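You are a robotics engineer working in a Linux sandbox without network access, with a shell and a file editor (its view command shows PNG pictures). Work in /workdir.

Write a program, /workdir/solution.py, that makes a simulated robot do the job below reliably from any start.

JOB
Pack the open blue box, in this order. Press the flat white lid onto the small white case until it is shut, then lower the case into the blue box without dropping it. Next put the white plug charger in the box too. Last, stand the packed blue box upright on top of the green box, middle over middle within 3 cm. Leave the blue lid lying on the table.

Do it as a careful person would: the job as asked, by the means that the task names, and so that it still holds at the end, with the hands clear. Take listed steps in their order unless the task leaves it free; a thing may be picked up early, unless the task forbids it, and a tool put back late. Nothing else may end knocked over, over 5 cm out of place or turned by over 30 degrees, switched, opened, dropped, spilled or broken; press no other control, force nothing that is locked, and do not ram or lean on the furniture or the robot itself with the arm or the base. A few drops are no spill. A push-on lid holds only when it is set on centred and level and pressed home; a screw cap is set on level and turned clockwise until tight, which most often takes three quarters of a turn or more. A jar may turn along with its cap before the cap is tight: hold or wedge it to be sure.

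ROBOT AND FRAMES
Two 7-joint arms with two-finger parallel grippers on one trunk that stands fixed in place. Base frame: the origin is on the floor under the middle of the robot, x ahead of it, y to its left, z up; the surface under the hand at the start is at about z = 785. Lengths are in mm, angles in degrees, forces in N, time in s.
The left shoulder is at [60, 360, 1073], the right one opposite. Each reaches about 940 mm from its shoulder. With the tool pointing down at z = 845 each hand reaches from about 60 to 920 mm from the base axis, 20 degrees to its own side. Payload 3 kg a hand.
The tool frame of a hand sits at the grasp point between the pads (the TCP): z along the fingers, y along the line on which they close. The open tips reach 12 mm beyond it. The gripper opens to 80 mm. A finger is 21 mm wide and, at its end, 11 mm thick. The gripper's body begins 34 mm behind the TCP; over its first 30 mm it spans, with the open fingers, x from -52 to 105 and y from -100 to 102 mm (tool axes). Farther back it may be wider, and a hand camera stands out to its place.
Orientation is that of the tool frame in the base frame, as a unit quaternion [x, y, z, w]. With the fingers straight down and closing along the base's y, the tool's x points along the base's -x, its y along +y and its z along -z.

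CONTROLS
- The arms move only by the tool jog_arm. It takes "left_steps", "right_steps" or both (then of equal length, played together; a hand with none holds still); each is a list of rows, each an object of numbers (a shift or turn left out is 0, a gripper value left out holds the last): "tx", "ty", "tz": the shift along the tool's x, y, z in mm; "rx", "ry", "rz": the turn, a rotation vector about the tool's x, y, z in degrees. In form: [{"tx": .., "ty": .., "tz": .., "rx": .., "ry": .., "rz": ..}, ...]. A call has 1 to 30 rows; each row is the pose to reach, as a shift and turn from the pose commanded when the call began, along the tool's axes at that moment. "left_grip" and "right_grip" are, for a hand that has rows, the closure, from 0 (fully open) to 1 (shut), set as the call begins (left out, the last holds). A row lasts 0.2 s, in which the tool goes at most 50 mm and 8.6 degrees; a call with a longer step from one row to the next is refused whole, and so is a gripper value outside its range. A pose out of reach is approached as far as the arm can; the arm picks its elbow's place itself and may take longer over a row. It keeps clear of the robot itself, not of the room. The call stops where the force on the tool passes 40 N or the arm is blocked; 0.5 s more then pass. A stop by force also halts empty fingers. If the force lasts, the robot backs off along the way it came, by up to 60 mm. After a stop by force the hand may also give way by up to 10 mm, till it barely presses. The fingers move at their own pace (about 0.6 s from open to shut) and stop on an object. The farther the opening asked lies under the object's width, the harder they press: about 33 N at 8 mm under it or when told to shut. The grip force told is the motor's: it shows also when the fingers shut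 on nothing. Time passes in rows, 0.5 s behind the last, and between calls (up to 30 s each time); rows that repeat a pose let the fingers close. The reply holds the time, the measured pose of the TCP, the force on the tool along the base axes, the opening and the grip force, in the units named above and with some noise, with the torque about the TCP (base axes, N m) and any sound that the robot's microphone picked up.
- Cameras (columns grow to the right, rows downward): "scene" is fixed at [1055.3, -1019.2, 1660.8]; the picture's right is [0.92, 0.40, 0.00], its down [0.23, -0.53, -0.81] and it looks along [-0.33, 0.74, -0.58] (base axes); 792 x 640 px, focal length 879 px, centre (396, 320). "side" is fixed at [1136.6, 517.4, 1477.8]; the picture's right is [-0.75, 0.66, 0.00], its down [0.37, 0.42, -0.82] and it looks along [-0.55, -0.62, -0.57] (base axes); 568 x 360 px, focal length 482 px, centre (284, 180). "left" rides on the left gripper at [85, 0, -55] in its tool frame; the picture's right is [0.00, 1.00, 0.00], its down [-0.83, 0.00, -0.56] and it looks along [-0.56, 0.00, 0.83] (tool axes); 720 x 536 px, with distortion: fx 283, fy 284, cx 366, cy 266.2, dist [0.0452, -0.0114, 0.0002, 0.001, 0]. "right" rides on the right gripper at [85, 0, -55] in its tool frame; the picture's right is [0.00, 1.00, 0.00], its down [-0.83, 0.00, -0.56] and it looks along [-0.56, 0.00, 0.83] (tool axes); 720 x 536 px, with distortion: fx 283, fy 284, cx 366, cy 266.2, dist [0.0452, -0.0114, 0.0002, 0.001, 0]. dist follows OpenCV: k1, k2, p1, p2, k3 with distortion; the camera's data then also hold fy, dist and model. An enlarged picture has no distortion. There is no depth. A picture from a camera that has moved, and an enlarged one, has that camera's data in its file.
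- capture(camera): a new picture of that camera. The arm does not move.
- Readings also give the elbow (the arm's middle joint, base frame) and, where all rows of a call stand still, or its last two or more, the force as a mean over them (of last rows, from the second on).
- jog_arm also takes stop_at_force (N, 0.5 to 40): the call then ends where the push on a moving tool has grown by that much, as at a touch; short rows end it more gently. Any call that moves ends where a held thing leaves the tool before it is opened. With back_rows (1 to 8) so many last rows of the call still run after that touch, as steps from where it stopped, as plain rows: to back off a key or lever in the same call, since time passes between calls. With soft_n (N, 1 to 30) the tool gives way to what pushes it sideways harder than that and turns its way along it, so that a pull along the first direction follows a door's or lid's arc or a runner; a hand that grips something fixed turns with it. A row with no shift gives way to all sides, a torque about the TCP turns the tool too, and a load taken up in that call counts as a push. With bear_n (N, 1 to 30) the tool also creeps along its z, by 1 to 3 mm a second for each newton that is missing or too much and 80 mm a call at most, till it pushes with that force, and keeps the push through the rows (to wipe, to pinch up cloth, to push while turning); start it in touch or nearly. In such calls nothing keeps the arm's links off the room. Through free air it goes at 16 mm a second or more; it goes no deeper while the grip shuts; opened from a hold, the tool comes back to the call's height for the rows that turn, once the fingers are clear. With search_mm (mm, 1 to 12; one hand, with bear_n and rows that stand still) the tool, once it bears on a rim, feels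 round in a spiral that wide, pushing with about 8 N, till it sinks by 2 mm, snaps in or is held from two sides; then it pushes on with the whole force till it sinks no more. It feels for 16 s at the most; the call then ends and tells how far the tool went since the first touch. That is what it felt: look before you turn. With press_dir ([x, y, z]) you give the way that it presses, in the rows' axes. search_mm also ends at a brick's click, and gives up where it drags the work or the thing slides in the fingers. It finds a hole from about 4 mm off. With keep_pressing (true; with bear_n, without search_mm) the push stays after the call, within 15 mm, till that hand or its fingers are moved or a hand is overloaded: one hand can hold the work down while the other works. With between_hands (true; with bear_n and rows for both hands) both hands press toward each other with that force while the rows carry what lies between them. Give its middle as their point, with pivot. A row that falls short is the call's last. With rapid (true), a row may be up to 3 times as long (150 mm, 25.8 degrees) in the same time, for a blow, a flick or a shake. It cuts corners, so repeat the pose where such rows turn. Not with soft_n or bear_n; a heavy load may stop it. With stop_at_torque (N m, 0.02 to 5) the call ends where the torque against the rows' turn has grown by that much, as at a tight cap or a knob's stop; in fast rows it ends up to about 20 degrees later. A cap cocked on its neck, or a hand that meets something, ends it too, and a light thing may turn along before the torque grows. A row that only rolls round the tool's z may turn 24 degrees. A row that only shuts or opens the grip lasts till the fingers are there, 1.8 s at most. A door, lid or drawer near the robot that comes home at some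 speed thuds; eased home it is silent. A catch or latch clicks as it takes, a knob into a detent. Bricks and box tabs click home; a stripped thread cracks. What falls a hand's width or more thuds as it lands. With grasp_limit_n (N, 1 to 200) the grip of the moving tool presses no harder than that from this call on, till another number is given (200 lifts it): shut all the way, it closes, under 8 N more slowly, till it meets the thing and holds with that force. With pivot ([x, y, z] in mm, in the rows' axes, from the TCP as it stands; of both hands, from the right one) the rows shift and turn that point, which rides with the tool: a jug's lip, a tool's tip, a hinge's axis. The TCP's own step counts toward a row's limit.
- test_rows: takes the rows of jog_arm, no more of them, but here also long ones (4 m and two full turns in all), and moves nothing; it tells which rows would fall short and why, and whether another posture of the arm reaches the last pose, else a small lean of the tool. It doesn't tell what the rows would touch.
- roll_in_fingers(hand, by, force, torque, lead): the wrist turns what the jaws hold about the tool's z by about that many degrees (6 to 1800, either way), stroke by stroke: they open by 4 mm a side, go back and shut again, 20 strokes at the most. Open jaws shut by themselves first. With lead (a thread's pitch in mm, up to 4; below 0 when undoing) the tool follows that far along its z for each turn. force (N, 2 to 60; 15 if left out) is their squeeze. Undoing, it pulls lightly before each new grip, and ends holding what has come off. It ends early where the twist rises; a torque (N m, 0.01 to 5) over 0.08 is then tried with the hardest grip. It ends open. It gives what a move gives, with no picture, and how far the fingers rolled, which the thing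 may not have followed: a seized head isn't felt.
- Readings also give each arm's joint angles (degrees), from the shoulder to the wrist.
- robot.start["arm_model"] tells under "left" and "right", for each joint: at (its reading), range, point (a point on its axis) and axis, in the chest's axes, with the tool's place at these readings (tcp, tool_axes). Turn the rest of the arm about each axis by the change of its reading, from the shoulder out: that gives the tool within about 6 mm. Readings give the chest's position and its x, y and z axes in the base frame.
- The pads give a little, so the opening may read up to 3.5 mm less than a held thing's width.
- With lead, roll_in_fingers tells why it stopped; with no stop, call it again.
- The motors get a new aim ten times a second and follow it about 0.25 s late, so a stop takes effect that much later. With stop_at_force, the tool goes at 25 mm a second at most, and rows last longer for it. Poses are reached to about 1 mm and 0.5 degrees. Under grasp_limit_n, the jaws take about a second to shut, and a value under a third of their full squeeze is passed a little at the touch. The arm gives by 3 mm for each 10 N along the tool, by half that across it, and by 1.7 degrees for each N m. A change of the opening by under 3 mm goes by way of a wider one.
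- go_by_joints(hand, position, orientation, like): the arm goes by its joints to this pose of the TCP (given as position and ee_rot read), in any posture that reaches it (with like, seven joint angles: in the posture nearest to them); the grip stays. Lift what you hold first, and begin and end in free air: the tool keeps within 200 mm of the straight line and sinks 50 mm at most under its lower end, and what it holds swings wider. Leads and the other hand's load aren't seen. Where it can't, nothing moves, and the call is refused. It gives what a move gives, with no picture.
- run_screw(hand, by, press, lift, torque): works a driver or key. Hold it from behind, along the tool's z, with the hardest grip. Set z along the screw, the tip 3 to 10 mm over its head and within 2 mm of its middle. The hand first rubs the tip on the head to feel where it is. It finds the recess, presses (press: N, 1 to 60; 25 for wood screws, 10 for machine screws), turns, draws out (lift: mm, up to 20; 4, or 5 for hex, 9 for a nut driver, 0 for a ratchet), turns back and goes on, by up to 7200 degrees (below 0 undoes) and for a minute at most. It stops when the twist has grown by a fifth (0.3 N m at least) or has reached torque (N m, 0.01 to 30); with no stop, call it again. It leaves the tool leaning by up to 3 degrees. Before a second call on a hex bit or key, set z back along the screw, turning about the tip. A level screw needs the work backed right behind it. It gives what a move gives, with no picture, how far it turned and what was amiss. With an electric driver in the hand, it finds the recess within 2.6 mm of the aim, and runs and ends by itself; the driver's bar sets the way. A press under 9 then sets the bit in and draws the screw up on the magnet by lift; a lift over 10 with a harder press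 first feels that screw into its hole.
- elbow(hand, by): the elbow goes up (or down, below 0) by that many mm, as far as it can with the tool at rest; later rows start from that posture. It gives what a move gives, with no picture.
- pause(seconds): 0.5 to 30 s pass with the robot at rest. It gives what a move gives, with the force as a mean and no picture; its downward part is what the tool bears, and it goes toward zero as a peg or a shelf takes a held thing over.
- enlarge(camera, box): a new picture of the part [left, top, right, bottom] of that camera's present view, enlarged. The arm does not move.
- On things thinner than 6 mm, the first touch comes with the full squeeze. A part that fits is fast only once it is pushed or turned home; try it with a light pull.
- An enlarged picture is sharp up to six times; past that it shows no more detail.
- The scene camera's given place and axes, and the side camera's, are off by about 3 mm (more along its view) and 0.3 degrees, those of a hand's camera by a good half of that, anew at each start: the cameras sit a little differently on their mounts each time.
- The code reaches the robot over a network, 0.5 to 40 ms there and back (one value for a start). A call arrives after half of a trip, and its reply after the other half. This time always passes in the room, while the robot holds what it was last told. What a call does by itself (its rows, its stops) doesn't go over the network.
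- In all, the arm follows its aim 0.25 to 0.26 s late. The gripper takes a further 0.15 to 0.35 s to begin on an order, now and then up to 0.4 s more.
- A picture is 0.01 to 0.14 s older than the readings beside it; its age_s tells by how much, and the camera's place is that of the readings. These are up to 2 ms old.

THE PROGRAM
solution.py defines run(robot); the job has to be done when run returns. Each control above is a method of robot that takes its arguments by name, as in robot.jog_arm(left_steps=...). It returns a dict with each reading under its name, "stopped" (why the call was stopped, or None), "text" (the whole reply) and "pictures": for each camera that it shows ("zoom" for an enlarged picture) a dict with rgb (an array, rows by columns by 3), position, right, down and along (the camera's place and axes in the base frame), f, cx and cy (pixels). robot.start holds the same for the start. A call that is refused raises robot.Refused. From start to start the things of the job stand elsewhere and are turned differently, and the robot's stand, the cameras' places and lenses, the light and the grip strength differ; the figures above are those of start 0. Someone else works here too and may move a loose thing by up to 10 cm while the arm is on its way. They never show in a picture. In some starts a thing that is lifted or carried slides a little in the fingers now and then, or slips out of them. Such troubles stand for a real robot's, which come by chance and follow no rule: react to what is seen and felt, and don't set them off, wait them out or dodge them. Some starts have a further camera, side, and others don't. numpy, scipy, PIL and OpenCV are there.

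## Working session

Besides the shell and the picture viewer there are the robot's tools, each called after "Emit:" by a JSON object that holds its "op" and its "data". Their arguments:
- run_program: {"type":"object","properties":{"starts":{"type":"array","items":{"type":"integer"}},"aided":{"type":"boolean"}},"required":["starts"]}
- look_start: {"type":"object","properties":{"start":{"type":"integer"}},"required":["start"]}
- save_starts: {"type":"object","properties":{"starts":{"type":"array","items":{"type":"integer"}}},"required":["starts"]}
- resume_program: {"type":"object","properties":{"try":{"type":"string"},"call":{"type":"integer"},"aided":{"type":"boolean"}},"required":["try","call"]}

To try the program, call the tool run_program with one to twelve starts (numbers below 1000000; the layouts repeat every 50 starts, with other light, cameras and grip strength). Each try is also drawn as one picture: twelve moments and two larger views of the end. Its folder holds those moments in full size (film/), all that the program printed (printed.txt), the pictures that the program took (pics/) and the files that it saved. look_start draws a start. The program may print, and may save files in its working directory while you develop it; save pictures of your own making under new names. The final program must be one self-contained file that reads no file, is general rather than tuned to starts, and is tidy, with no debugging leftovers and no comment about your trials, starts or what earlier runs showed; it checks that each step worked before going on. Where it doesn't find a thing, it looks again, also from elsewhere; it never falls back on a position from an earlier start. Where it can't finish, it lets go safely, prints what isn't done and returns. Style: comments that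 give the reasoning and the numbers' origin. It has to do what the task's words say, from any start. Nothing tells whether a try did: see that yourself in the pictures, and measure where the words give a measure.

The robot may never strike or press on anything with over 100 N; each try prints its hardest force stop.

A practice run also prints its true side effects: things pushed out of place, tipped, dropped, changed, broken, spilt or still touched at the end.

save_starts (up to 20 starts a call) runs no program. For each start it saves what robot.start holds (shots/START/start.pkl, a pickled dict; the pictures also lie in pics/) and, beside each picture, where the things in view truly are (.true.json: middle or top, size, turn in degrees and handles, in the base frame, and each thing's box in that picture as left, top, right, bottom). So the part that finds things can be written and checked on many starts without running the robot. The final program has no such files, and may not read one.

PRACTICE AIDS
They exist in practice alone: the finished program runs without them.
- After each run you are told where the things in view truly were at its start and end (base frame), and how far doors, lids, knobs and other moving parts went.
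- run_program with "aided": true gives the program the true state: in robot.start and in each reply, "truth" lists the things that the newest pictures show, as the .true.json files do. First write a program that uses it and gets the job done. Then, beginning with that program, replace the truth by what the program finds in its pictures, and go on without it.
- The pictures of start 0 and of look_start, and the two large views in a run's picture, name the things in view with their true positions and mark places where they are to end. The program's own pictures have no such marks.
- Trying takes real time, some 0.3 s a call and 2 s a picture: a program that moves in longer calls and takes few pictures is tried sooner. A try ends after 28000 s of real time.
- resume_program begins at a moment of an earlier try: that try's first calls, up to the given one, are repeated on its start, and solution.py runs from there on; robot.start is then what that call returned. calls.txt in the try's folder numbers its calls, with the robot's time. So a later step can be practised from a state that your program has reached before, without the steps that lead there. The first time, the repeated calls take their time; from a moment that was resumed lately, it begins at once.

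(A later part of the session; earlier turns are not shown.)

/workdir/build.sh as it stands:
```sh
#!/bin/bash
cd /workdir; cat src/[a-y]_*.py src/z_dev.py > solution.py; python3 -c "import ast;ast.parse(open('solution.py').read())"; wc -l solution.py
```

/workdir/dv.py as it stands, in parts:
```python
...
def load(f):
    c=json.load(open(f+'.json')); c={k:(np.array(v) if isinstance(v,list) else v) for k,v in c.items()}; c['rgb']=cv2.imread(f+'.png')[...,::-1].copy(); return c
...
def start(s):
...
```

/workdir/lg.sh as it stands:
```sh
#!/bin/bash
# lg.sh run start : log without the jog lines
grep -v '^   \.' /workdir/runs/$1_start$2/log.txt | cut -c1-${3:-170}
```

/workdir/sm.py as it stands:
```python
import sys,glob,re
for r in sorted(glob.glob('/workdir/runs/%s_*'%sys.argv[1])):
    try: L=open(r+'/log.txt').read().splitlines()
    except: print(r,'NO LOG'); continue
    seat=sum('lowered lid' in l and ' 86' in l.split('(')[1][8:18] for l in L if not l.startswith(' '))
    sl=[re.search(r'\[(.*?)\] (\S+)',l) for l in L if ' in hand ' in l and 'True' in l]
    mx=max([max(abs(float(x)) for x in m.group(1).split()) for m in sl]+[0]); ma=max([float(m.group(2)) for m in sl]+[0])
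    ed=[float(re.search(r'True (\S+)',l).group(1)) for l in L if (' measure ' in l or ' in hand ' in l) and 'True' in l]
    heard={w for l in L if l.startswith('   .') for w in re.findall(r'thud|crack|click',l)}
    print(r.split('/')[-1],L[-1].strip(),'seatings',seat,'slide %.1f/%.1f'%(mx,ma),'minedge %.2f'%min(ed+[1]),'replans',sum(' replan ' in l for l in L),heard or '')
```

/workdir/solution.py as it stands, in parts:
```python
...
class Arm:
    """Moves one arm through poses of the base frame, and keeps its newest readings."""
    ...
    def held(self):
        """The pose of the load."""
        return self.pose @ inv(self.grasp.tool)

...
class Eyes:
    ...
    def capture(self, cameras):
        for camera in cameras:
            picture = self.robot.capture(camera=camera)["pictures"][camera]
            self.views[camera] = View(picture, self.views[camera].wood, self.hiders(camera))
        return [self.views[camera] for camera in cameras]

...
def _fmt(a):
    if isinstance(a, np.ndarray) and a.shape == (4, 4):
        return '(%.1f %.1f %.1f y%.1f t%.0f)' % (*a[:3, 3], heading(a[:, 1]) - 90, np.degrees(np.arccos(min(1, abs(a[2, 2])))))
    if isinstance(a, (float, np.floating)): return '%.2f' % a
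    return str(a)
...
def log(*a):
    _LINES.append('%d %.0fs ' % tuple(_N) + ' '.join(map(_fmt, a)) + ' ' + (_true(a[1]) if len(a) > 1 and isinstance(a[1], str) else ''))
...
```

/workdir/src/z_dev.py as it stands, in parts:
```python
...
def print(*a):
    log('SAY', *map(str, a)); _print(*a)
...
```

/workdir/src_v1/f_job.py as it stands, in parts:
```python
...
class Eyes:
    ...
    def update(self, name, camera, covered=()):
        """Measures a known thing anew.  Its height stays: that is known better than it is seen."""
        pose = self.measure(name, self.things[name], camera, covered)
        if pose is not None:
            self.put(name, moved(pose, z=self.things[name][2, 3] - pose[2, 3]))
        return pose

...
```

Emit:
{"op": "run_program", "data": {"starts": [7315,48216,90467,3368,512020,77771,26022,640873,1924,355575,8876,129927]}}

```text
start 7315: the program ran to its end; ended at 157 s after 100 calls; force stops 0; side effects: none; picture: runs/024_start7315/film.png
truly, at the start (base frame, mm): small case middle [818.0, -71.0, 820.0], turned 22.0 degrees; box middle [593.0, -245.0, 833.0], turned -116.0 degrees; plug charger middle [841.0, -314.0, 797.0], turned -6.0 degrees; box middle [315.0, -162.0, 824.0], turned 29.0 degrees; curled paper middle [580.0, -489.0, 803.0]; box lid middle [320.0, -516.0, 798.0], turned 90.0 degrees
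truly, at the end (base frame, mm): small case middle [347.0, -146.0, 903.0], turned 29.0 degrees; box middle [316.0, -163.0, 912.0], turned -62.0 degrees; plug charger middle [290.0, -178.0, 880.0], turned 28.0 degrees; box middle [315.0, -162.0, 824.0], turned 28.0 degrees; box lid middle [320.0, -516.0, 798.0], turned 90.0 degrees; curled paper middle [580.0, -489.0, 803.0]; small case lid middle [347.0, -146.0, 938.0], turned 28.0 degrees; turntable switch middle [545.0, -765.0, 835.0], turned to -9.0 degrees (shut -9.0, open 9.0)
truly, parts that move: right table drawer slides from 0 (shut) to 340 (open) mm: 0 at the start, 0 to 0 on the way, 0 at the end; stop button slides from 0 (shut) to 6 (open) mm: 0 at the start, 0 to 0 on the way, 0 at the end; turntable switch turns from -9 (shut) to 9 (open) degrees: -9 at the start, -9 to -9 on the way, -9 at the end; middle table drawer slides from 0 (shut) to 340 (open) mm: 0 at the start, 0 to 0 on the way, 0 at the end
Done.

start 48216: the program ran to its end; ended at 189 s after 111 calls; force stops 0; side effects: none; picture: runs/024_start48216/film.png
truly, at the start (base frame, mm): small case middle [772.0, -134.0, 820.0], turned -26.0 degrees; box middle [561.0, -330.0, 833.0], turned -138.0 degrees; plug charger middle [848.0, -64.0, 797.0], turned -177.0 degrees; box middle [278.0, 113.0, 824.0], turned -174.0 degrees; curled paper middle [580.0, -539.0, 803.0]; box lid middle [320.0, -363.0, 798.0], turned 90.0 degrees
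truly, at the end (base frame, mm): small case middle [315.0, 118.0, 903.0], turned 5.0 degrees; box middle [280.0, 116.0, 912.0], turned -85.0 degrees; plug charger middle [252.0, 113.0, 880.0], turned -175.0 degrees; box middle [278.0, 113.0, 824.0], turned -174.0 degrees; box lid middle [320.0, -363.0, 798.0], turned 90.0 degrees; curled paper middle [580.0, -539.0, 803.0]; small case lid middle [315.0, 118.0, 938.0], turned 5.0 degrees
truly, parts that move: right table drawer slides from 0 (shut) to 340 (open) mm: 0 at the start, 0 to 0 on the way, 0 at the end; stop button slides from 0 (shut) to 6 (open) mm: 0 at the start, 0 to 0 on the way, 0 at the end; middle table drawer slides from 0 (shut) to 340 (open) mm: 0 at the start, 0 to 0 on the way, 0 at the end; turntable switch turns from -9 (shut) to 9 (open) degrees: -9 at the start, -9 to -9 on the way, -9 at the end
Done.

start 90467: the program ran to its end; ended at 169 s after 101 calls; force stops 0; side effects: none; picture: runs/024_start90467/film.png
truly, at the start (base frame, mm): small case middle [592.0, 17.0, 820.0], turned 69.0 degrees; box middle [650.0, -307.0, 833.0], turned -132.0 degrees; plug charger middle [877.0, -228.0, 797.0], turned -130.0 degrees; box middle [388.0, 119.0, 824.0], turned 131.0 degrees; stop button middle [794.0, 358.0, 884.0], slid to 0.0 (shut 0.0, open 6.0); small case lid middle [820.0, 31.0, 790.0], turned 90.0 degrees; stop button box middle [827.0, 372.0, 827.0], turned 24.0 degrees; curled paper middle [580.0, -489.0, 803.0]; box lid middle [320.0, -519.0, 798.0], turned 90.0 degrees; right table drawer middle [724.0, 112.0, 656.0], slid to 0.0 (shut 0.0, open 340.0)
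truly, at the end (base frame, mm): small case middle [359.0, 96.0, 903.0], turned 39.0 degrees; box middle [387.0, 119.0, 912.0], turned -51.0 degrees; plug charger middle [413.0, 138.0, 880.0], turned -141.0 degrees; box middle [388.0, 119.0, 824.0], turned 131.0 degrees; box lid middle [320.0, -519.0, 798.0], turned 90.0 degrees; curled paper middle [580.0, -489.0, 803.0]; small case lid middle [359.0, 96.0, 938.0], turned 39.0 degrees; turntable switch middle [545.0, -765.0, 835.0], turned to -9.0 degrees (shut -9.0, open 9.0)
truly, parts that move: stop button slides from 0 (shut) to 6 (open) mm: 0 at the start, 0 to 0 on the way, 0 at the end; right table drawer slides from 0 (shut) to 340 (open) mm: 0 at the start, 0 to 0 on the way, 0 at the end; turntable switch turns from -9 (shut) to 9 (open) degrees: -9 at the start, -9 to -9 on the way, -9 at the end; middle table drawer slides from 0 (shut) to 340 (open) mm: 0 at the start, 0 to 0 on the way, 0 at the end
Done.

start 3368: the program ran to its end; ended at 144 s after 94 calls; force stops 0; side effects: none; picture: runs/024_start3368/film.png
truly, at the start (base frame, mm): small case middle [795.0, 227.0, 820.0], turned -180.0 degrees; box middle [573.0, -169.0, 833.0], turned 37.0 degrees; plug charger middle [823.0, -174.0, 797.0], turned -119.0 degrees; box middle [495.0, 329.0, 824.0], turned 82.0 degrees; curled paper middle [580.0, -439.0, 803.0]; stop button middle [794.0, 408.0, 884.0], slid to 0.0 (shut 0.0, open 6.0)
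truly, at the end (base frame, mm): small case middle [457.0, 333.0, 903.0], turned 173.0 degrees; box middle [493.0, 331.0, 912.0], turned 83.0 degrees; plug charger middle [521.0, 327.0, 880.0], turned -7.0 degrees; box middle [495.0, 329.0, 824.0], turned 81.0 degrees; small case lid middle [457.0, 333.0, 938.0], turned -7.0 degrees; box lid middle [320.0, -393.0, 798.0], turned 90.0 degrees; curled paper middle [580.0, -439.0, 803.0]; turntable switch middle [546.0, -715.0, 835.0], turned to -9.0 degrees (shut -9.0, open 9.0); turntable platter middle [410.0, -780.0, 837.0], turned to -0.0 degrees (shut 0.0, open 360.0); scan turntable middle [435.0, -780.0, 809.0], turned 90.0 degrees
truly, parts that move: stop button slides from 0 (shut) to 6 (open) mm: 0 at the start, 0 to 0 on the way, 0 at the end; turntable switch turns from -9 (shut) to 9 (open) degrees: -9 at the start, -9 to -9 on the way, -9 at the end; turntable platter turns from 0 (shut) to 360 (open) degrees: -0 at the start, -0 to -0 on the way, -0 at the end; right table drawer slides from 0 (shut) to 340 (open) mm: 0 at the start, 0 to 0 on the way, 0 at the end; middle table drawer slides from 0 (shut) to 340 (open) mm: 0 at the start, 0 to 0 on the way, 0 at the end
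Done.

start 512020: the program ran to its end; ended at 166 s after 101 calls; force stops 0; side effects: none; picture: runs/024_start512020/film.png
truly, at the start (base frame, mm): small case middle [802.0, -280.0, 820.0], turned -26.0 degrees; box middle [659.0, -324.0, 833.0], turned -94.0 degrees; plug charger middle [873.0, -167.0, 797.0], turned 21.0 degrees; box middle [393.0, -150.0, 824.0], turned 56.0 degrees; curled paper middle [580.0, -489.0, 803.0]; box lid middle [320.0, -509.0, 798.0], turned 90.0 degrees
truly, at the end (base frame, mm): small case middle [415.0, -118.0, 903.0], turned 56.0 degrees; box middle [395.0, -148.0, 912.0], turned -34.0 degrees; plug charger middle [378.0, -172.0, 880.0], turned 55.0 degrees; box middle [393.0, -150.0, 824.0], turned 56.0 degrees; box lid middle [320.0, -509.0, 798.0], turned 90.0 degrees; curled paper middle [580.0, -489.0, 803.0]; small case lid middle [415.0, -118.0, 938.0], turned 56.0 degrees; turntable switch middle [545.0, -765.0, 835.0], turned to -9.0 degrees (shut -9.0, open 9.0)
truly, parts that move: turntable switch turns from -9 (shut) to 9 (open) degrees: -9 at the start, -9 to -9 on the way, -9 at the end; right table drawer slides from 0 (shut) to 340 (open) mm: 0 at the start, 0 to 0 on the way, 0 at the end; stop button slides from 0 (shut) to 6 (open) mm: 0 at the start, 0 to 0 on the way, 0 at the end; middle table drawer slides from 0 (shut) to 340 (open) mm: 0 at the start, 0 to 0 on the way, 0 at the end
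Done.

start 77771: the program ran to its end; ended at 134 s after 81 calls; force stops 0; side effects: none; picture: runs/024_start77771/film.png
truly, at the start (base frame, mm): small case middle [697.0, -55.0, 820.0], turned 176.0 degrees; box middle [600.0, -189.0, 833.0], turned -120.0 degrees; plug charger middle [861.0, -159.0, 797.0], turned 29.0 degrees; box middle [314.0, -66.0, 824.0], turned -173.0 degrees; stop button middle [794.0, 308.0, 884.0], slid to 0.0 (shut 0.0, open 6.0); small case lid middle [780.0, 150.0, 790.0], turned 90.0 degrees; stop button box middle [827.0, 323.0, 827.0], turned 24.0 degrees; curled paper middle [580.0, -539.0, 803.0]; box lid middle [280.0, -400.0, 798.0], turned 90.0 degrees
truly, at the end (base frame, mm): small case middle [281.0, -73.0, 903.0], turned -173.0 degrees; box middle [315.0, -67.0, 912.0], turned -83.0 degrees; plug charger middle [349.0, -60.0, 880.0], turned -173.0 degrees; box middle [314.0, -66.0, 824.0], turned -173.0 degrees; box lid middle [280.0, -400.0, 798.0], turned 90.0 degrees; curled paper middle [580.0, -539.0, 803.0]
truly, parts that move: stop button slides from 0 (shut) to 6 (open) mm: 0 at the start, 0 to 0 on the way, 0 at the end; right table drawer slides from 0 (shut) to 340 (open) mm: 0 at the start, 0 to 0 on the way, 0 at the end; middle table drawer slides from 0 (shut) to 340 (open) mm: 0 at the start, 0 to 0 on the way, 0 at the end
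Done.

start 26022: the program ran to its end; ended at 149 s after 93 calls; force stops 0; side effects: none; picture: runs/024_start26022/film.png
truly, at the start (base frame, mm): small case middle [774.0, 181.0, 820.0], turned -67.0 degrees; box middle [467.0, -219.0, 833.0], turned 131.0 degrees; plug charger middle [803.0, -223.0, 797.0], turned 154.0 degrees; box middle [387.0, 29.0, 824.0], turned 116.0 degrees; stop button middle [794.0, 358.0, 884.0], slid to 0.0 (shut 0.0, open 6.0); stop button box middle [827.0, 372.0, 827.0], turned 24.0 degrees; curled paper middle [580.0, -489.0, 803.0]; small case lid middle [820.0, 65.0, 790.0], turned 90.0 degrees
truly, at the end (base frame, mm): small case middle [371.0, 58.0, 903.0], turned -63.0 degrees; box middle [387.0, 27.0, 912.0], turned -153.0 degrees; plug charger middle [401.0, 1.0, 880.0], turned -63.0 degrees; box middle [387.0, 29.0, 824.0], turned 116.0 degrees; box lid middle [320.0, -485.0, 798.0], turned 90.0 degrees; curled paper middle [580.0, -489.0, 803.0]; turntable switch middle [545.0, -765.0, 835.0], turned to -9.0 degrees (shut -9.0, open 9.0)
truly, parts that move: stop button slides from 0 (shut) to 6 (open) mm: 0 at the start, 0 to 0 on the way, 0 at the end; right table drawer slides from 0 (shut) to 340 (open) mm: 0 at the start, 0 to 0 on the way, 0 at the end; turntable switch turns from -9 (shut) to 9 (open) degrees: -9 at the start, -9 to -9 on the way, -9 at the end
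Done.

start 640873: the program ran to its end; ended at 131 s after 77 calls; force stops 0; side effects: none; picture: runs/024_start640873/film.png
truly, at the start (base frame, mm): small case middle [667.0, 302.0, 820.0], turned -133.0 degrees; box middle [640.0, -108.0, 833.0], turned -60.0 degrees; plug charger middle [813.0, 119.0, 797.0], turned -58.0 degrees; box middle [500.0, 301.0, 824.0], turned 179.0 degrees; stop button middle [794.0, 408.0, 884.0], slid to 0.0 (shut 0.0, open 6.0)
truly, at the end (base frame, mm): small case middle [501.0, 333.0, 903.0], turned -92.0 degrees; box middle [501.0, 298.0, 912.0], turned -2.0 degrees; plug charger middle [500.0, 267.0, 880.0], turned -92.0 degrees; box middle [500.0, 301.0, 824.0], turned 179.0 degrees; small case lid middle [501.0, 333.0, 938.0], turned 89.0 degrees; curled paper middle [580.0, -439.0, 803.0]; box lid middle [320.0, -258.0, 798.0], turned 90.0 degrees; turntable switch middle [546.0, -715.0, 835.0], turned to -9.0 degrees (shut -9.0, open 9.0); turntable platter middle [410.0, -780.0, 837.0], turned to -0.0 degrees (shut 0.0, open 360.0); scan turntable middle [435.0, -780.0, 809.0], turned 90.0 degrees
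truly, parts that move: stop button slides from 0 (shut) to 6 (open) mm: 0 at the start, 0 to 0 on the way, 0 at the end; turntable switch turns from -9 (shut) to 9 (open) degrees: -9 at the start, -9 to -9 on the way, -9 at the end; turntable platter turns from 0 (shut) to 360 (open) degrees: -0 at the start, -0 to -0 on the way, -0 at the end; right table drawer slides from 0 (shut) to 340 (open) mm: 0 at the start, 0 to 0 on the way, 0 at the end
Done.

start 1924: the program ran to its end; ended at 192 s after 113 calls; force stops 0; side effects: none; picture: runs/024_start1924/film.png
truly, at the start (base frame, mm): small case middle [703.0, 104.0, 820.0], turned -1.0 degrees; box middle [793.0, -333.0, 833.0], turned 31.0 degrees; plug charger middle [764.0, -77.0, 797.0], turned -164.0 degrees; box middle [581.0, -121.0, 824.0], turned -157.0 degrees; curled paper middle [580.0, -439.0, 803.0]; box lid middle [320.0, -414.0, 798.0], turned 90.0 degrees; stop button middle [794.0, 408.0, 884.0], slid to 0.0 (shut 0.0, open 6.0); small case lid middle [820.0, 136.0, 790.0], turned 90.0 degrees
truly, at the end (base frame, mm): small case middle [552.0, -134.0, 903.0], turned 24.0 degrees; box middle [582.0, -119.0, 912.0], turned 113.0 degrees; plug charger middle [611.0, -107.0, 880.0], turned -157.0 degrees; box middle [581.0, -121.0, 824.0], turned -157.0 degrees; box lid middle [320.0, -414.0, 798.0], turned 90.0 degrees; curled paper middle [580.0, -439.0, 803.0]; turntable switch middle [545.0, -715.0, 835.0], turned to -9.0 degrees (shut -9.0, open 9.0); turntable platter middle [410.0, -780.0, 837.0], turned to -0.0 degrees (shut 0.0, open 360.0); small case lid middle [552.0, -134.0, 938.0], turned -157.0 degrees; scan turntable middle [435.0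, -780.0, 809.0], turned 90.0 degrees
truly, parts that move: stop button slides from 0 (shut) to 6 (open) mm: 0 at the start, 0 to 0 on the way, 0 at the end; turntable switch turns from -9 (shut) to 9 (open) degrees: -9 at the start, -9 to -9 on the way, -9 at the end; turntable platter turns from 0 (shut) to 360 (open) degrees: -0 at the start, -0 to -0 on the way, -0 at the end; right table drawer slides from 0 (shut) to 340 (open) mm: 0 at the start, 0 to 0 on the way, 0 at the end; middle table drawer slides from 0 (shut) to 340 (open) mm: 0 at the start, 0 to 0 on the way, 0 at the end
Setback: the fingers missed the charger
Done.

start 355575: the program ran to its end; ended at 147 s after 81 calls; force stops 0; side effects: none; picture: runs/024_start355575/film.png
truly, at the start (base frame, mm): small case middle [400.0, -167.0, 820.0], turned -36.0 degrees; box middle [632.0, 154.0, 833.0], turned 172.0 degrees; plug charger middle [594.0, -193.0, 797.0], turned -160.0 degrees; box middle [779.0, -467.0, 824.0], turned -62.0 degrees; stop button middle [506.0, -458.0, 884.0], slid to 0.0 (shut 0.0, open 6.0); stop button box middle [473.0, -472.0, 827.0], turned -156.0 degrees; small case lid middle [442.0, -300.0, 790.0], turned -90.0 degrees; curled paper middle [720.0, 389.0, 803.0]; box lid middle [942.0, 250.0, 798.0], turned -90.0 degrees
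truly, at the end (base frame, mm): small case middle [749.0, -486.0, 903.0], turned -153.0 degrees; box middle [781.0, -469.0, 912.0], turned 117.0 degrees; plug charger middle [807.0, -456.0, 880.0], turned -153.0 degrees; box middle [779.0, -467.0, 824.0], turned -62.0 degrees; stop button middle [506.0, -458.0, 884.0], slid to 0.0 (shut 0.0, open 6.0); stop button box middle [473.0, -472.0, 827.0], turned -156.0 degrees; small case lid middle [749.0, -486.0, 938.0], turned -153.0 degrees
truly, parts that move: stop button slides from 0 (shut) to 6 (open) mm: 0 at the start, 0 to 0 on the way, 0 at the end; right table drawer slides from 0 (shut) to 340 (open) mm: 0 at the start, 0 to 0 on the way, 0 at the end
Done.

start 8876: the program ran to its end; ended at 135 s after 81 calls; force stops 0; side effects: none; picture: runs/024_start8876/film.png
truly, at the start (base frame, mm): small case middle [666.0, 242.0, 820.0], turned 119.0 degrees; box middle [398.0, -228.0, 833.0], turned 114.0 degrees; plug charger middle [727.0, -136.0, 797.0], turned 65.0 degrees; box middle [296.0, 126.0, 824.0], turned -123.0 degrees; stop button middle [794.0, 408.0, 884.0], slid to 0.0 (shut 0.0, open 6.0); stop button box middle [827.0, 422.0, 827.0], turned 24.0 degrees
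truly, at the end (base frame, mm): small case middle [315.0, 158.0, 903.0], turned 59.0 degrees; box middle [297.0, 128.0, 912.0], turned 149.0 degrees; plug charger middle [282.0, 103.0, 880.0], turned 59.0 degrees; box middle [296.0, 126.0, 824.0], turned -123.0 degrees; box lid middle [320.0, -413.0, 798.0], turned 90.0 degrees; small case lid middle [315.0, 158.0, 938.0], turned 59.0 degrees; curled paper middle [580.0, -439.0, 803.0]; turntable switch middle [545.0, -715.0, 835.0], turned to -9.0 degrees (shut -9.0, open 9.0); turntable platter middle [410.0, -780.0, 837.0], turned to -0.0 degrees (shut 0.0, open 360.0); scan turntable middle [435.0, -780.0, 809.0], turned 90.0 degrees
truly, parts that move: stop button slides from 0 (shut) to 6 (open) mm: 0 at the start, 0 to 0 on the way, 0 at the end; turntable switch turns from -9 (shut) to 9 (open) degrees: -9 at the start, -9 to -9 on the way, -9 at the end; turntable platter turns from 0 (shut) to 360 (open) degrees: -0 at the start, -0 to -0 on the way, -0 at the end; right table drawer slides from 0 (shut) to 340 (open) mm: 0 at the start, 0 to 0 on the way, 0 at the end; middle table drawer slides from 0 (shut) to 340 (open) mm: 0 at the start, 0 to 0 on the way, 0 at the end
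Done.

start 129927: the program ran to its end; ended at 163 s after 95 calls; force stops 0; side effects: none; picture: runs/024_start129927/film.png
truly, at the start (base frame, mm): small case middle [747.0, -123.0, 820.0], turned 22.0 degrees; box middle [740.0, -340.0, 833.0], turned -153.0 degrees; plug charger middle [695.0, -19.0, 797.0], turned -74.0 degrees; box middle [568.0, 148.0, 824.0], turned -138.0 degrees; box lid middle [360.0, -400.0, 798.0], turned 90.0 degrees; curled paper middle [580.0, -539.0, 803.0]; stop button middle [794.0, 308.0, 884.0], slid to 0.0 (shut 0.0, open 6.0)
truly, at the end (base frame, mm): small case middle [544.0, 175.0, 903.0], turned 134.0 degrees; box middle [569.0, 150.0, 912.0], turned -136.0 degrees; plug charger middle [590.0, 129.0, 880.0], turned -46.0 degrees; box middle [568.0, 148.0, 824.0], turned -138.0 degrees; box lid middle [360.0, -400.0, 798.0], turned 90.0 degrees; curled paper middle [580.0, -539.0, 803.0]; small case lid middle [544.0, 175.0, 938.0], turned 134.0 degrees
truly, parts that move: stop button slides from 0 (shut) to 6 (open) mm: 0 at the start, 0 to 0 on the way, 0 at the end; right table drawer slides from 0 (shut) to 340 (open) mm: 0 at the start, 0 to 0 on the way, 0 at the end; middle table drawer slides from 0 (shut) to 340 (open) mm: 0 at the start, 0 to 0 on the way, 0 at the end
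Done.
```

```bash
cd /workdir; python3 sm.py 024; ./lg.sh 024 1924 150 | grep -n -i 'charger\|SAY'
```

```text
024_start129927 95 162s END cpu 28 seatings 1 slide 2.1/1.0 minedge 0.89 replans 0 
024_start1924 113 192s END cpu 32 seatings 1 slide 2.7/1.9 minedge 0.81 replans 0 
024_start26022 93 149s END cpu 24 seatings 1 slide 1.2/0.6 minedge 0.88 replans 0 
024_start3368 94 144s END cpu 22 seatings 1 slide 2.0/1.3 minedge 0.80 replans 0 
024_start355575 81 147s END cpu 28 seatings 1 slide 2.5/0.9 minedge 0.92 replans 0 
024_start48216 111 189s END cpu 35 seatings 1 slide 2.4/0.8 minedge 0.88 replans 0 
024_start512020 101 166s END cpu 33 seatings 1 slide 1.8/1.2 minedge 0.88 replans 0 
024_start640873 77 131s END cpu 28 seatings 1 slide 1.4/1.1 minedge 0.85 replans 0 
024_start7315 100 157s END cpu 25 seatings 1 slide 5.8/1.1 minedge 0.85 replans 0 
024_start77771 81 134s END cpu 23 seatings 1 slide 1.9/0.7 minedge 0.79 replans 0 
024_start8876 81 135s END cpu 25 seatings 1 slide 1.9/0.7 minedge 0.92 replans 0 
024_start90467 101 169s END cpu 35 seatings 1 slide 1.6/0.9 minedge 0.86 replans 0 
3:3 0s identified charger (772.9 -73.4 785.0 y-165.0 t0) (773.7 -74.1 785.0 y-163.7 t0) 1.00 
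4:3 0s survey missing [] [('green box', 2.18), ('box', 2.15), ('case', 1.4), ('lid', 1.82), ('charger', 1.74)] 
18:48 100s measure charger right (778.5 -92.4 785.0 y-163.3 t0) True 1.00 -0.98 
19:53 109s SAY Setback: the fingers missed the charger 
20:61 115s identified charger (808.0 -161.4 785.0 y25.5 t0) (809.5 -162.3 785.0 y-155.2 t0) 1.00 
21:61 115s survey missing [] [('green box', 1.55), ('box', 1.31), ('charger', 1.55)] 
26:78 151s measure charger right (811.6 -159.1 785.0 y-155.6 t0) True 0.93 -1.55 
27:81 156s closed charger right (811.7 -158.3 802.1 y24.3 t0) 35.20 cost 44 
28:84 161s in hand charger right (704.2 -358.3 912.6 y-240.0 t0) True 0.94 [ 1.5  2.7 -0.6] 0.09 
31:88 165s lowered charger (725.7 -403.5 862.5 y-60.0 t0) [-0.1 -0.8 -0.2] False 
33:93 169s in box charger (725.2 -397.7 789.0 y-60.2 t0) 
41:113 192s SAY Done. 
```

```bash
cd /workdir && ./lg.sh 024 7315 150; grep -n '' runs/024_start1924/log.txt | sed -n 52,72p | cut -c1-150
```

```text
1 0s identified case (818.9 -69.9 785.0 y27.0 t0) (819.3 -76.5 785.0 y21.7 t0) 0.98 
2 0s identified lid (820.8 37.6 785.0 y88.5 t0) (819.9 43.0 785.0 y-269.8 t0) 0.70 
3 0s identified charger (833.2 -312.2 785.0 y-188.2 t0) (833.2 -314.2 785.0 y-7.3 t0) 1.00 
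3 0s survey missing [] [('green box', 1.26), ('box', 1.48), ('case', 1.17), ('lid', 1.32), ('charger', 1.07)] 
8 27s measure case right (817.0 -73.1 785.0 y21.6 t0) True 0.93 2.33 
11 32s closed case right (818.4 -74.3 852.6 y21.5 t10) 33.50 cost 40 
14 36s lowered case (660.4 -40.3 875.3 y29.9 t10) [ 0.4 -0.3 -1.3] False 
15 39s lowered case (660.2 -39.7 852.7 y29.9 t10) [0.2 0.3 1.1] True 
18 42s measure case right (659.6 -41.5 785.0 y29.6 t0) True 0.92 1.47 
26 56s measure lid left (817.9 35.2 785.0 y90.0 t0) True 1.00 0.66 
29 62s closed lid left (816.6 33.8 801.6 y0.1 t10) 57.20 cost 41 
32 66s measure case left (659.4 -37.4 785.0 y29.8 t0) True 0.97 0.56 
33 66s in hand lid left (669.0 -55.5 905.2 y29.7 t0) True 0.89 [-0.9  0.4  0.5] 0.20 
35 70s lowered lid (658.5 -37.1 868.4 y-60.4 t10) [-0.1 -0.4  0.8] True 
37 74s press lid (658.1 -37.0 866.9 y-60.4 t10) True 
44 86s measure shut case right (658.0 -41.4 785.0 y29.6 t0) True 1.00 2.68 
47 91s closed shut case right (662.9 -41.3 861.0 y29.7 t0) 40.60 cost 32 
51 95s in hand shut case right (588.2 -243.4 911.0 y-25.6 t1) True 0.85 [ 5.8 -0.9  0.7] 1.10 
52 95s measure box right (590.0 -245.6 785.0 y-25.8 t0) True 0.98 2.68 
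54 104s lowered shut case (625.5 -260.8 865.0 y-25.4 t1) [-1.3  0.4  0.2] True 
58 108s measure box right (589.4 -245.2 785.0 y-25.9 t0) True 0.96 2.68 
59 108s in box shut case (617.2 -257.7 789.0 y-25.9 t0) 
64 115s measure charger right (828.1 -313.9 785.0 y-6.5 t0) True 1.00 3.98 
67 120s closed charger right (827.7 -314.4 804.2 y-6.5 t0) 35.10 cost 37 
71 126s in hand charger right (588.6 -247.6 907.7 y-25.9 t0) True 0.93 [ 0.1 -1.3  2.4] 0.28 
72 126s measure box right (590.0 -245.4 785.0 y-25.7 t0) True 0.91 3.98 
73 126s measure shut case right (620.6 -259.9 789.0 y-25.6 t0) False 0.15 3.98 
75 130s lowered charger (553.9 -228.0 860.8 y-25.7 t0) [-0.8 -1.2 -2. ] False 
79 134s measure box right (589.8 -245.4 785.0 y-26.0 t0) True 0.99 3.98 
80 134s in box charger (553.7 -229.1 789.0 y-26.0 t0) 
83 138s measure box right (589.3 -245.3 785.0 y-25.8 t0) True 0.99 3.98 
86 143s closed box right (615.6 -194.6 862.7 y-25.8 t0) 5.20 cost 20 
91 148s both box (313.8 -154.8 890.5 y26.5 t0) guess (314.7 -159.6 890.5 y28.0 t0) 0.70 
91 148s both green box (313.8 -159.2 785.0 y26.2 t0) 0.87 
93 152s lowered box (287.8 -112.8 941.7 y27.9 t0) [ 0.  -0.2 -0. ] True 
100 157s both box (315.7 -160.1 864.0 y27.9 t0) guess (313.8 -159.2 864.0 y26.4 t0) 1.31 
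100 157s both green box (312.8 -160.2 785.0 y28.5 t0) 0.93 
100 157s SAY Done. 
100 157s END cpu 25 
52:   .46 r [773.  -73.3 918.5] o58.6 F[-0.4  0.4 -0.5] n12   {}
53:   .47 r [773.4 -73.9 863.4] o58.6 F[-0.5  0.1  0. ] n4   {}
54:48 100s measure charger right (778.5 -92.4 785.0 y-163.3 t0) True 1.00 -0.98 
55:   .49 r [778.7 -91.7 843.7] o58.6 F[ 0.2 -0.5  0.1] n1   {}
56:   .50 r [778.3 -92.4 803.7] o58.6 F[-0.5 -0.2 -0.2] n3   {}
57:   .51 r [778.3 -92.4 803.7] o0.0 F[ 0.1  0.3 -0.7] n5   {}
58:   .52 r [778.3 -92.4 803.7] o58.0 F[ 0.5 -0.1 -0.5] n5   {}
59:   .53 r [778.6 -93.1 832.5] o58.0 F[0.4 0.  0.5] n3   {}
60:53 109s SAY Setback: the fingers missed the charger 
61:   .54 r [778.7 -94.  908. ] o58.0 F[0.1 0.4 0.6] n2   {}
62:   .55 r [ 399.5 -460.1 1107.5] o58.0 F[-0.7  0.4  0.2] n20   {}
63:   .56 r [ 377.9 -480.5 1118.5] o58.0 F[-0.7 -0.7  1.1] n1   {}
64:61 115s identified charger (808.0 -161.4 785.0 y25.5 t0) (809.5 -162.3 785.0 y-155.2 t0) 1.00 
65:61 115s survey missing [] [('green box', 1.55), ('box', 1.31), ('charger', 1.55)] 
66:   .62 r [ 378.1 -480.2 1118.3] o28.0 F[-0.5  0.2  0.5] n5   {}
67:   .63 r [ 741.4 -364.4  924.5] o28.0 F[-0.4  0.6 -0.6] n11   {}
68:64 128s measure box right (790.7 -329.9 785.0 y-59.3 t0) True 0.95 -0.98 
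69:   .65 r [ 741.  -357.3  905. ] o28.0 F[-0.1 -0.7  0.8] n1   {}
70:   .66 r [ 740.6 -357.2  863.1] o28.0 F[ 0.  -0.1 -0.6] n3   {}
71:   .67 r [ 740.6 -357.2  863.1] o5.2 F[ 1.  -0.3  0. ] n5   {}
72:67 132s closed box right (740.6 -357.2 863.1 y-239.3 t0) 5.20 cost 84 
```

```bash
cd /workdir && grep -n '' runs/024_start7315/log.txt | sed -n 44,62p | cut -c1-190; python3 - <<'E'
import pickle
J,D=pickle.load(open('/workdir/runs/024_start7315/dump.pkl','rb'))
for j in J:
    if 41<=j['n']<=50: print(j['n'],j['q'],j['e'])
E
```

```text
44:37 74s press lid (658.1 -37.0 866.9 y-60.4 t10) True 
45:   .38 l [657.8 -36.8 866.5] o67.2 F[ 0.1 -0.1 -0.3] n5   {}
46:   .39 l [658.6 -36.6 926.6] o67.2 F[-0.3 -0.4  0.4] n2   {}
47:   .40 l [ 379.7  479.8 1118.5] o67.2 F[-0.4  0.2  0. ] n14   {}
48:   .41 r [ 379.1 -480.7 1121.1] o62.8 F[ 0.   0.3 -0.2] n5   {}
49:   .42 r [652.1 -40.4 915.4] o62.8 F[-0.5 -1.3 -0.5] n13   {}
50:   .43 r [660.9 -37.6 920.9] o62.8 F[ 0.   1.2 -0.2] n1   {}
51:44 86s measure shut case right (658.0 -41.4 785.0 y29.6 t0) True 1.00 2.68 
52:   .45 r [660.3 -40.9 903.2] o62.8 F[-0.6 -0.1  0.9] n1   {}
53:   .46 r [662.8 -41.3 860.9] o62.8 F[-0.2  0.  -0.1] n3   {}
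54:   .47 r [662.9 -41.3 861. ] o40.6 F[-0.8  0.8 -0.3] n5   {}
55:47 91s closed shut case right (662.9 -41.3 861.0 y29.7 t0) 40.60 cost 32 
56:   .48 r [662.3 -41.7 984.3] o40.6 F[ 0.3 -0.8 -1.2] n5   {}
57:   .49 r [ 596.5 -242.4  987.8] o40.6 F[-0.4  0.3 -1.1] n9   {}
58:   .50 r [ 593.5 -245.3  986.7] o40.6 F[ 0.7 -0.4 -0.3] n1   {}
59:51 95s in hand shut case right (588.2 -243.4 911.0 y-25.6 t1) True 0.85 [ 5.8 -0.9  0.7] 1.10 
60:52 95s measure box right (590.0 -245.6 785.0 y-25.8 t0) True 0.98 2.68 
61:   .53 r [ 627.7 -264.   987. ] o40.6 F[ 0.4  0.5 -0.7] n2   {}
62:   .54 r [ 625.5 -260.8  865. ] o40.6 F[ 0.3 -0.2  0.9] n20  stopped in row 16 (right hand): F; cmd on the row's line, as far along as the tool got {}
41 [-10.3, -39.7, -8.5, 147.3, -6.2, 72.6, -50.1] [-77.5, -346.6, 1369.6]
42 [15.5, 32.5, 14.9, 97.0, -10.1, 52.4, 4.8] [283.0, -276.7, 1299.3]
43 [15.5, 33.2, 14.9, 95.0, -10.1, 52.9, 4.5] [284.8, -276.4, 1295.1]
45 [15.5, 34.3, 14.5, 96.1, -10.5, 50.6, 4.5] [290.9, -274.5, 1292.2]
46 [16.1, 38.6, 13.6, 95.8, -11.5, 46.9, 5.0] [303.4, -270.2, 1268.6]
47 [16.1, 38.5, 13.6, 95.8, -11.6, 46.9, 5.0] [303.4, -270.2, 1268.6]
48 [15.0, 28.6, 15.4, 92.5, -8.4, 59.9, 3.1] [266.8, -281.5, 1307.7]
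49 [7.5, 6.0, 4.9, 123.9, -0.8, 50.4, 38.4] [172.4, -336.6, 1378.0]
50 [7.3, 5.3, 4.8, 125.2, -0.4, 49.2, 37.8] [169.1, -337.3, 1378.3]
```

```bash
cd /workdir && cat > src/z_fault.txt <<'E'

# fault injection (practice only): lets a load fall once, in its k-th move
_PLAN = {}
_follow = Arm.follow
def _faulty(a, poses, **o):
    if not _PLAN:
        k = int(round(a.robot.start['left_position'][0] * 10)) 
        _PLAN.update(name=FAULTS[k % len(FAULTS)][0], at=FAULTS[k % len(FAULTS)][1], n=0)
    if a.load == _PLAN['name'] and not o:
        _PLAN['n'] += 1
        if _PLAN['n'] == _PLAN['at']:
            print('INJECT', a.load, _fmt(a.held()))
            a.robot.jog_arm(**{a.hand + '_steps': [{}] * 4, a.hand + '_grip': max(0, 1 - (a.opening + 14) / 80)})
            r = a.robot.jog_arm(**{a.hand + '_steps': [{}] * 4, a.hand + '_grip': 1})
            a.robot.capture(camera='scene'); log('after', a.load)
    return _follow(a, poses, **o)
Arm.follow = _faulty
FAULTS = [(n, k) for n in ('lid', 'shut case', 'charger', 'box') for k in (2, 3)]
E
./build.sh; cat src/z_fault.txt >> solution.py; python3 - <<'E'
import pickle
F=[(n, k) for n in ('lid', 'shut case', 'charger', 'box') for k in (2, 3)]
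for s in range(40):
    try: st=pickle.load(open(f'/workdir/shots/{s}/start.pkl','rb'))
    except: continue
    print(s,F[int(round(st['left_position'][0]*10))%8],end='; ')
E
```

```text
1456 solution.py
0 ('lid', 3); 1 ('shut case', 2); 2 ('box', 2); 3 ('box', 3); 4 ('box', 2); 5 ('lid', 3); 6 ('shut case', 3); 7 ('charger', 2); 8 ('shut case', 3); 9 ('charger', 3); 10 ('shut case', 2); 11 ('shut case', 2); 12 ('shut case', 2); 13 ('lid', 2); 14 ('box', 3); 15 ('shut case', 2); 16 ('shut case', 2); 17 ('charger', 3); 18 ('box', 2); 19 ('shut case', 3); 20 ('lid', 2); 21 ('charger', 2); 22 ('box', 2); 23 ('lid', 2); 24 ('charger', 3); 25 ('box', 2); 26 ('lid', 2); 27 ('shut case', 2); 28 ('lid', 3); 29 ('box', 3); 30 ('box', 2); 31 ('lid', 3); 32 ('charger', 3); 33 ('lid', 2); 34 ('shut case', 3); 35 ('shut case', 2); 36 ('charger', 3); 37 ('shut case', 3); 38 ('charger', 3); 39 ('charger', 3); 
```

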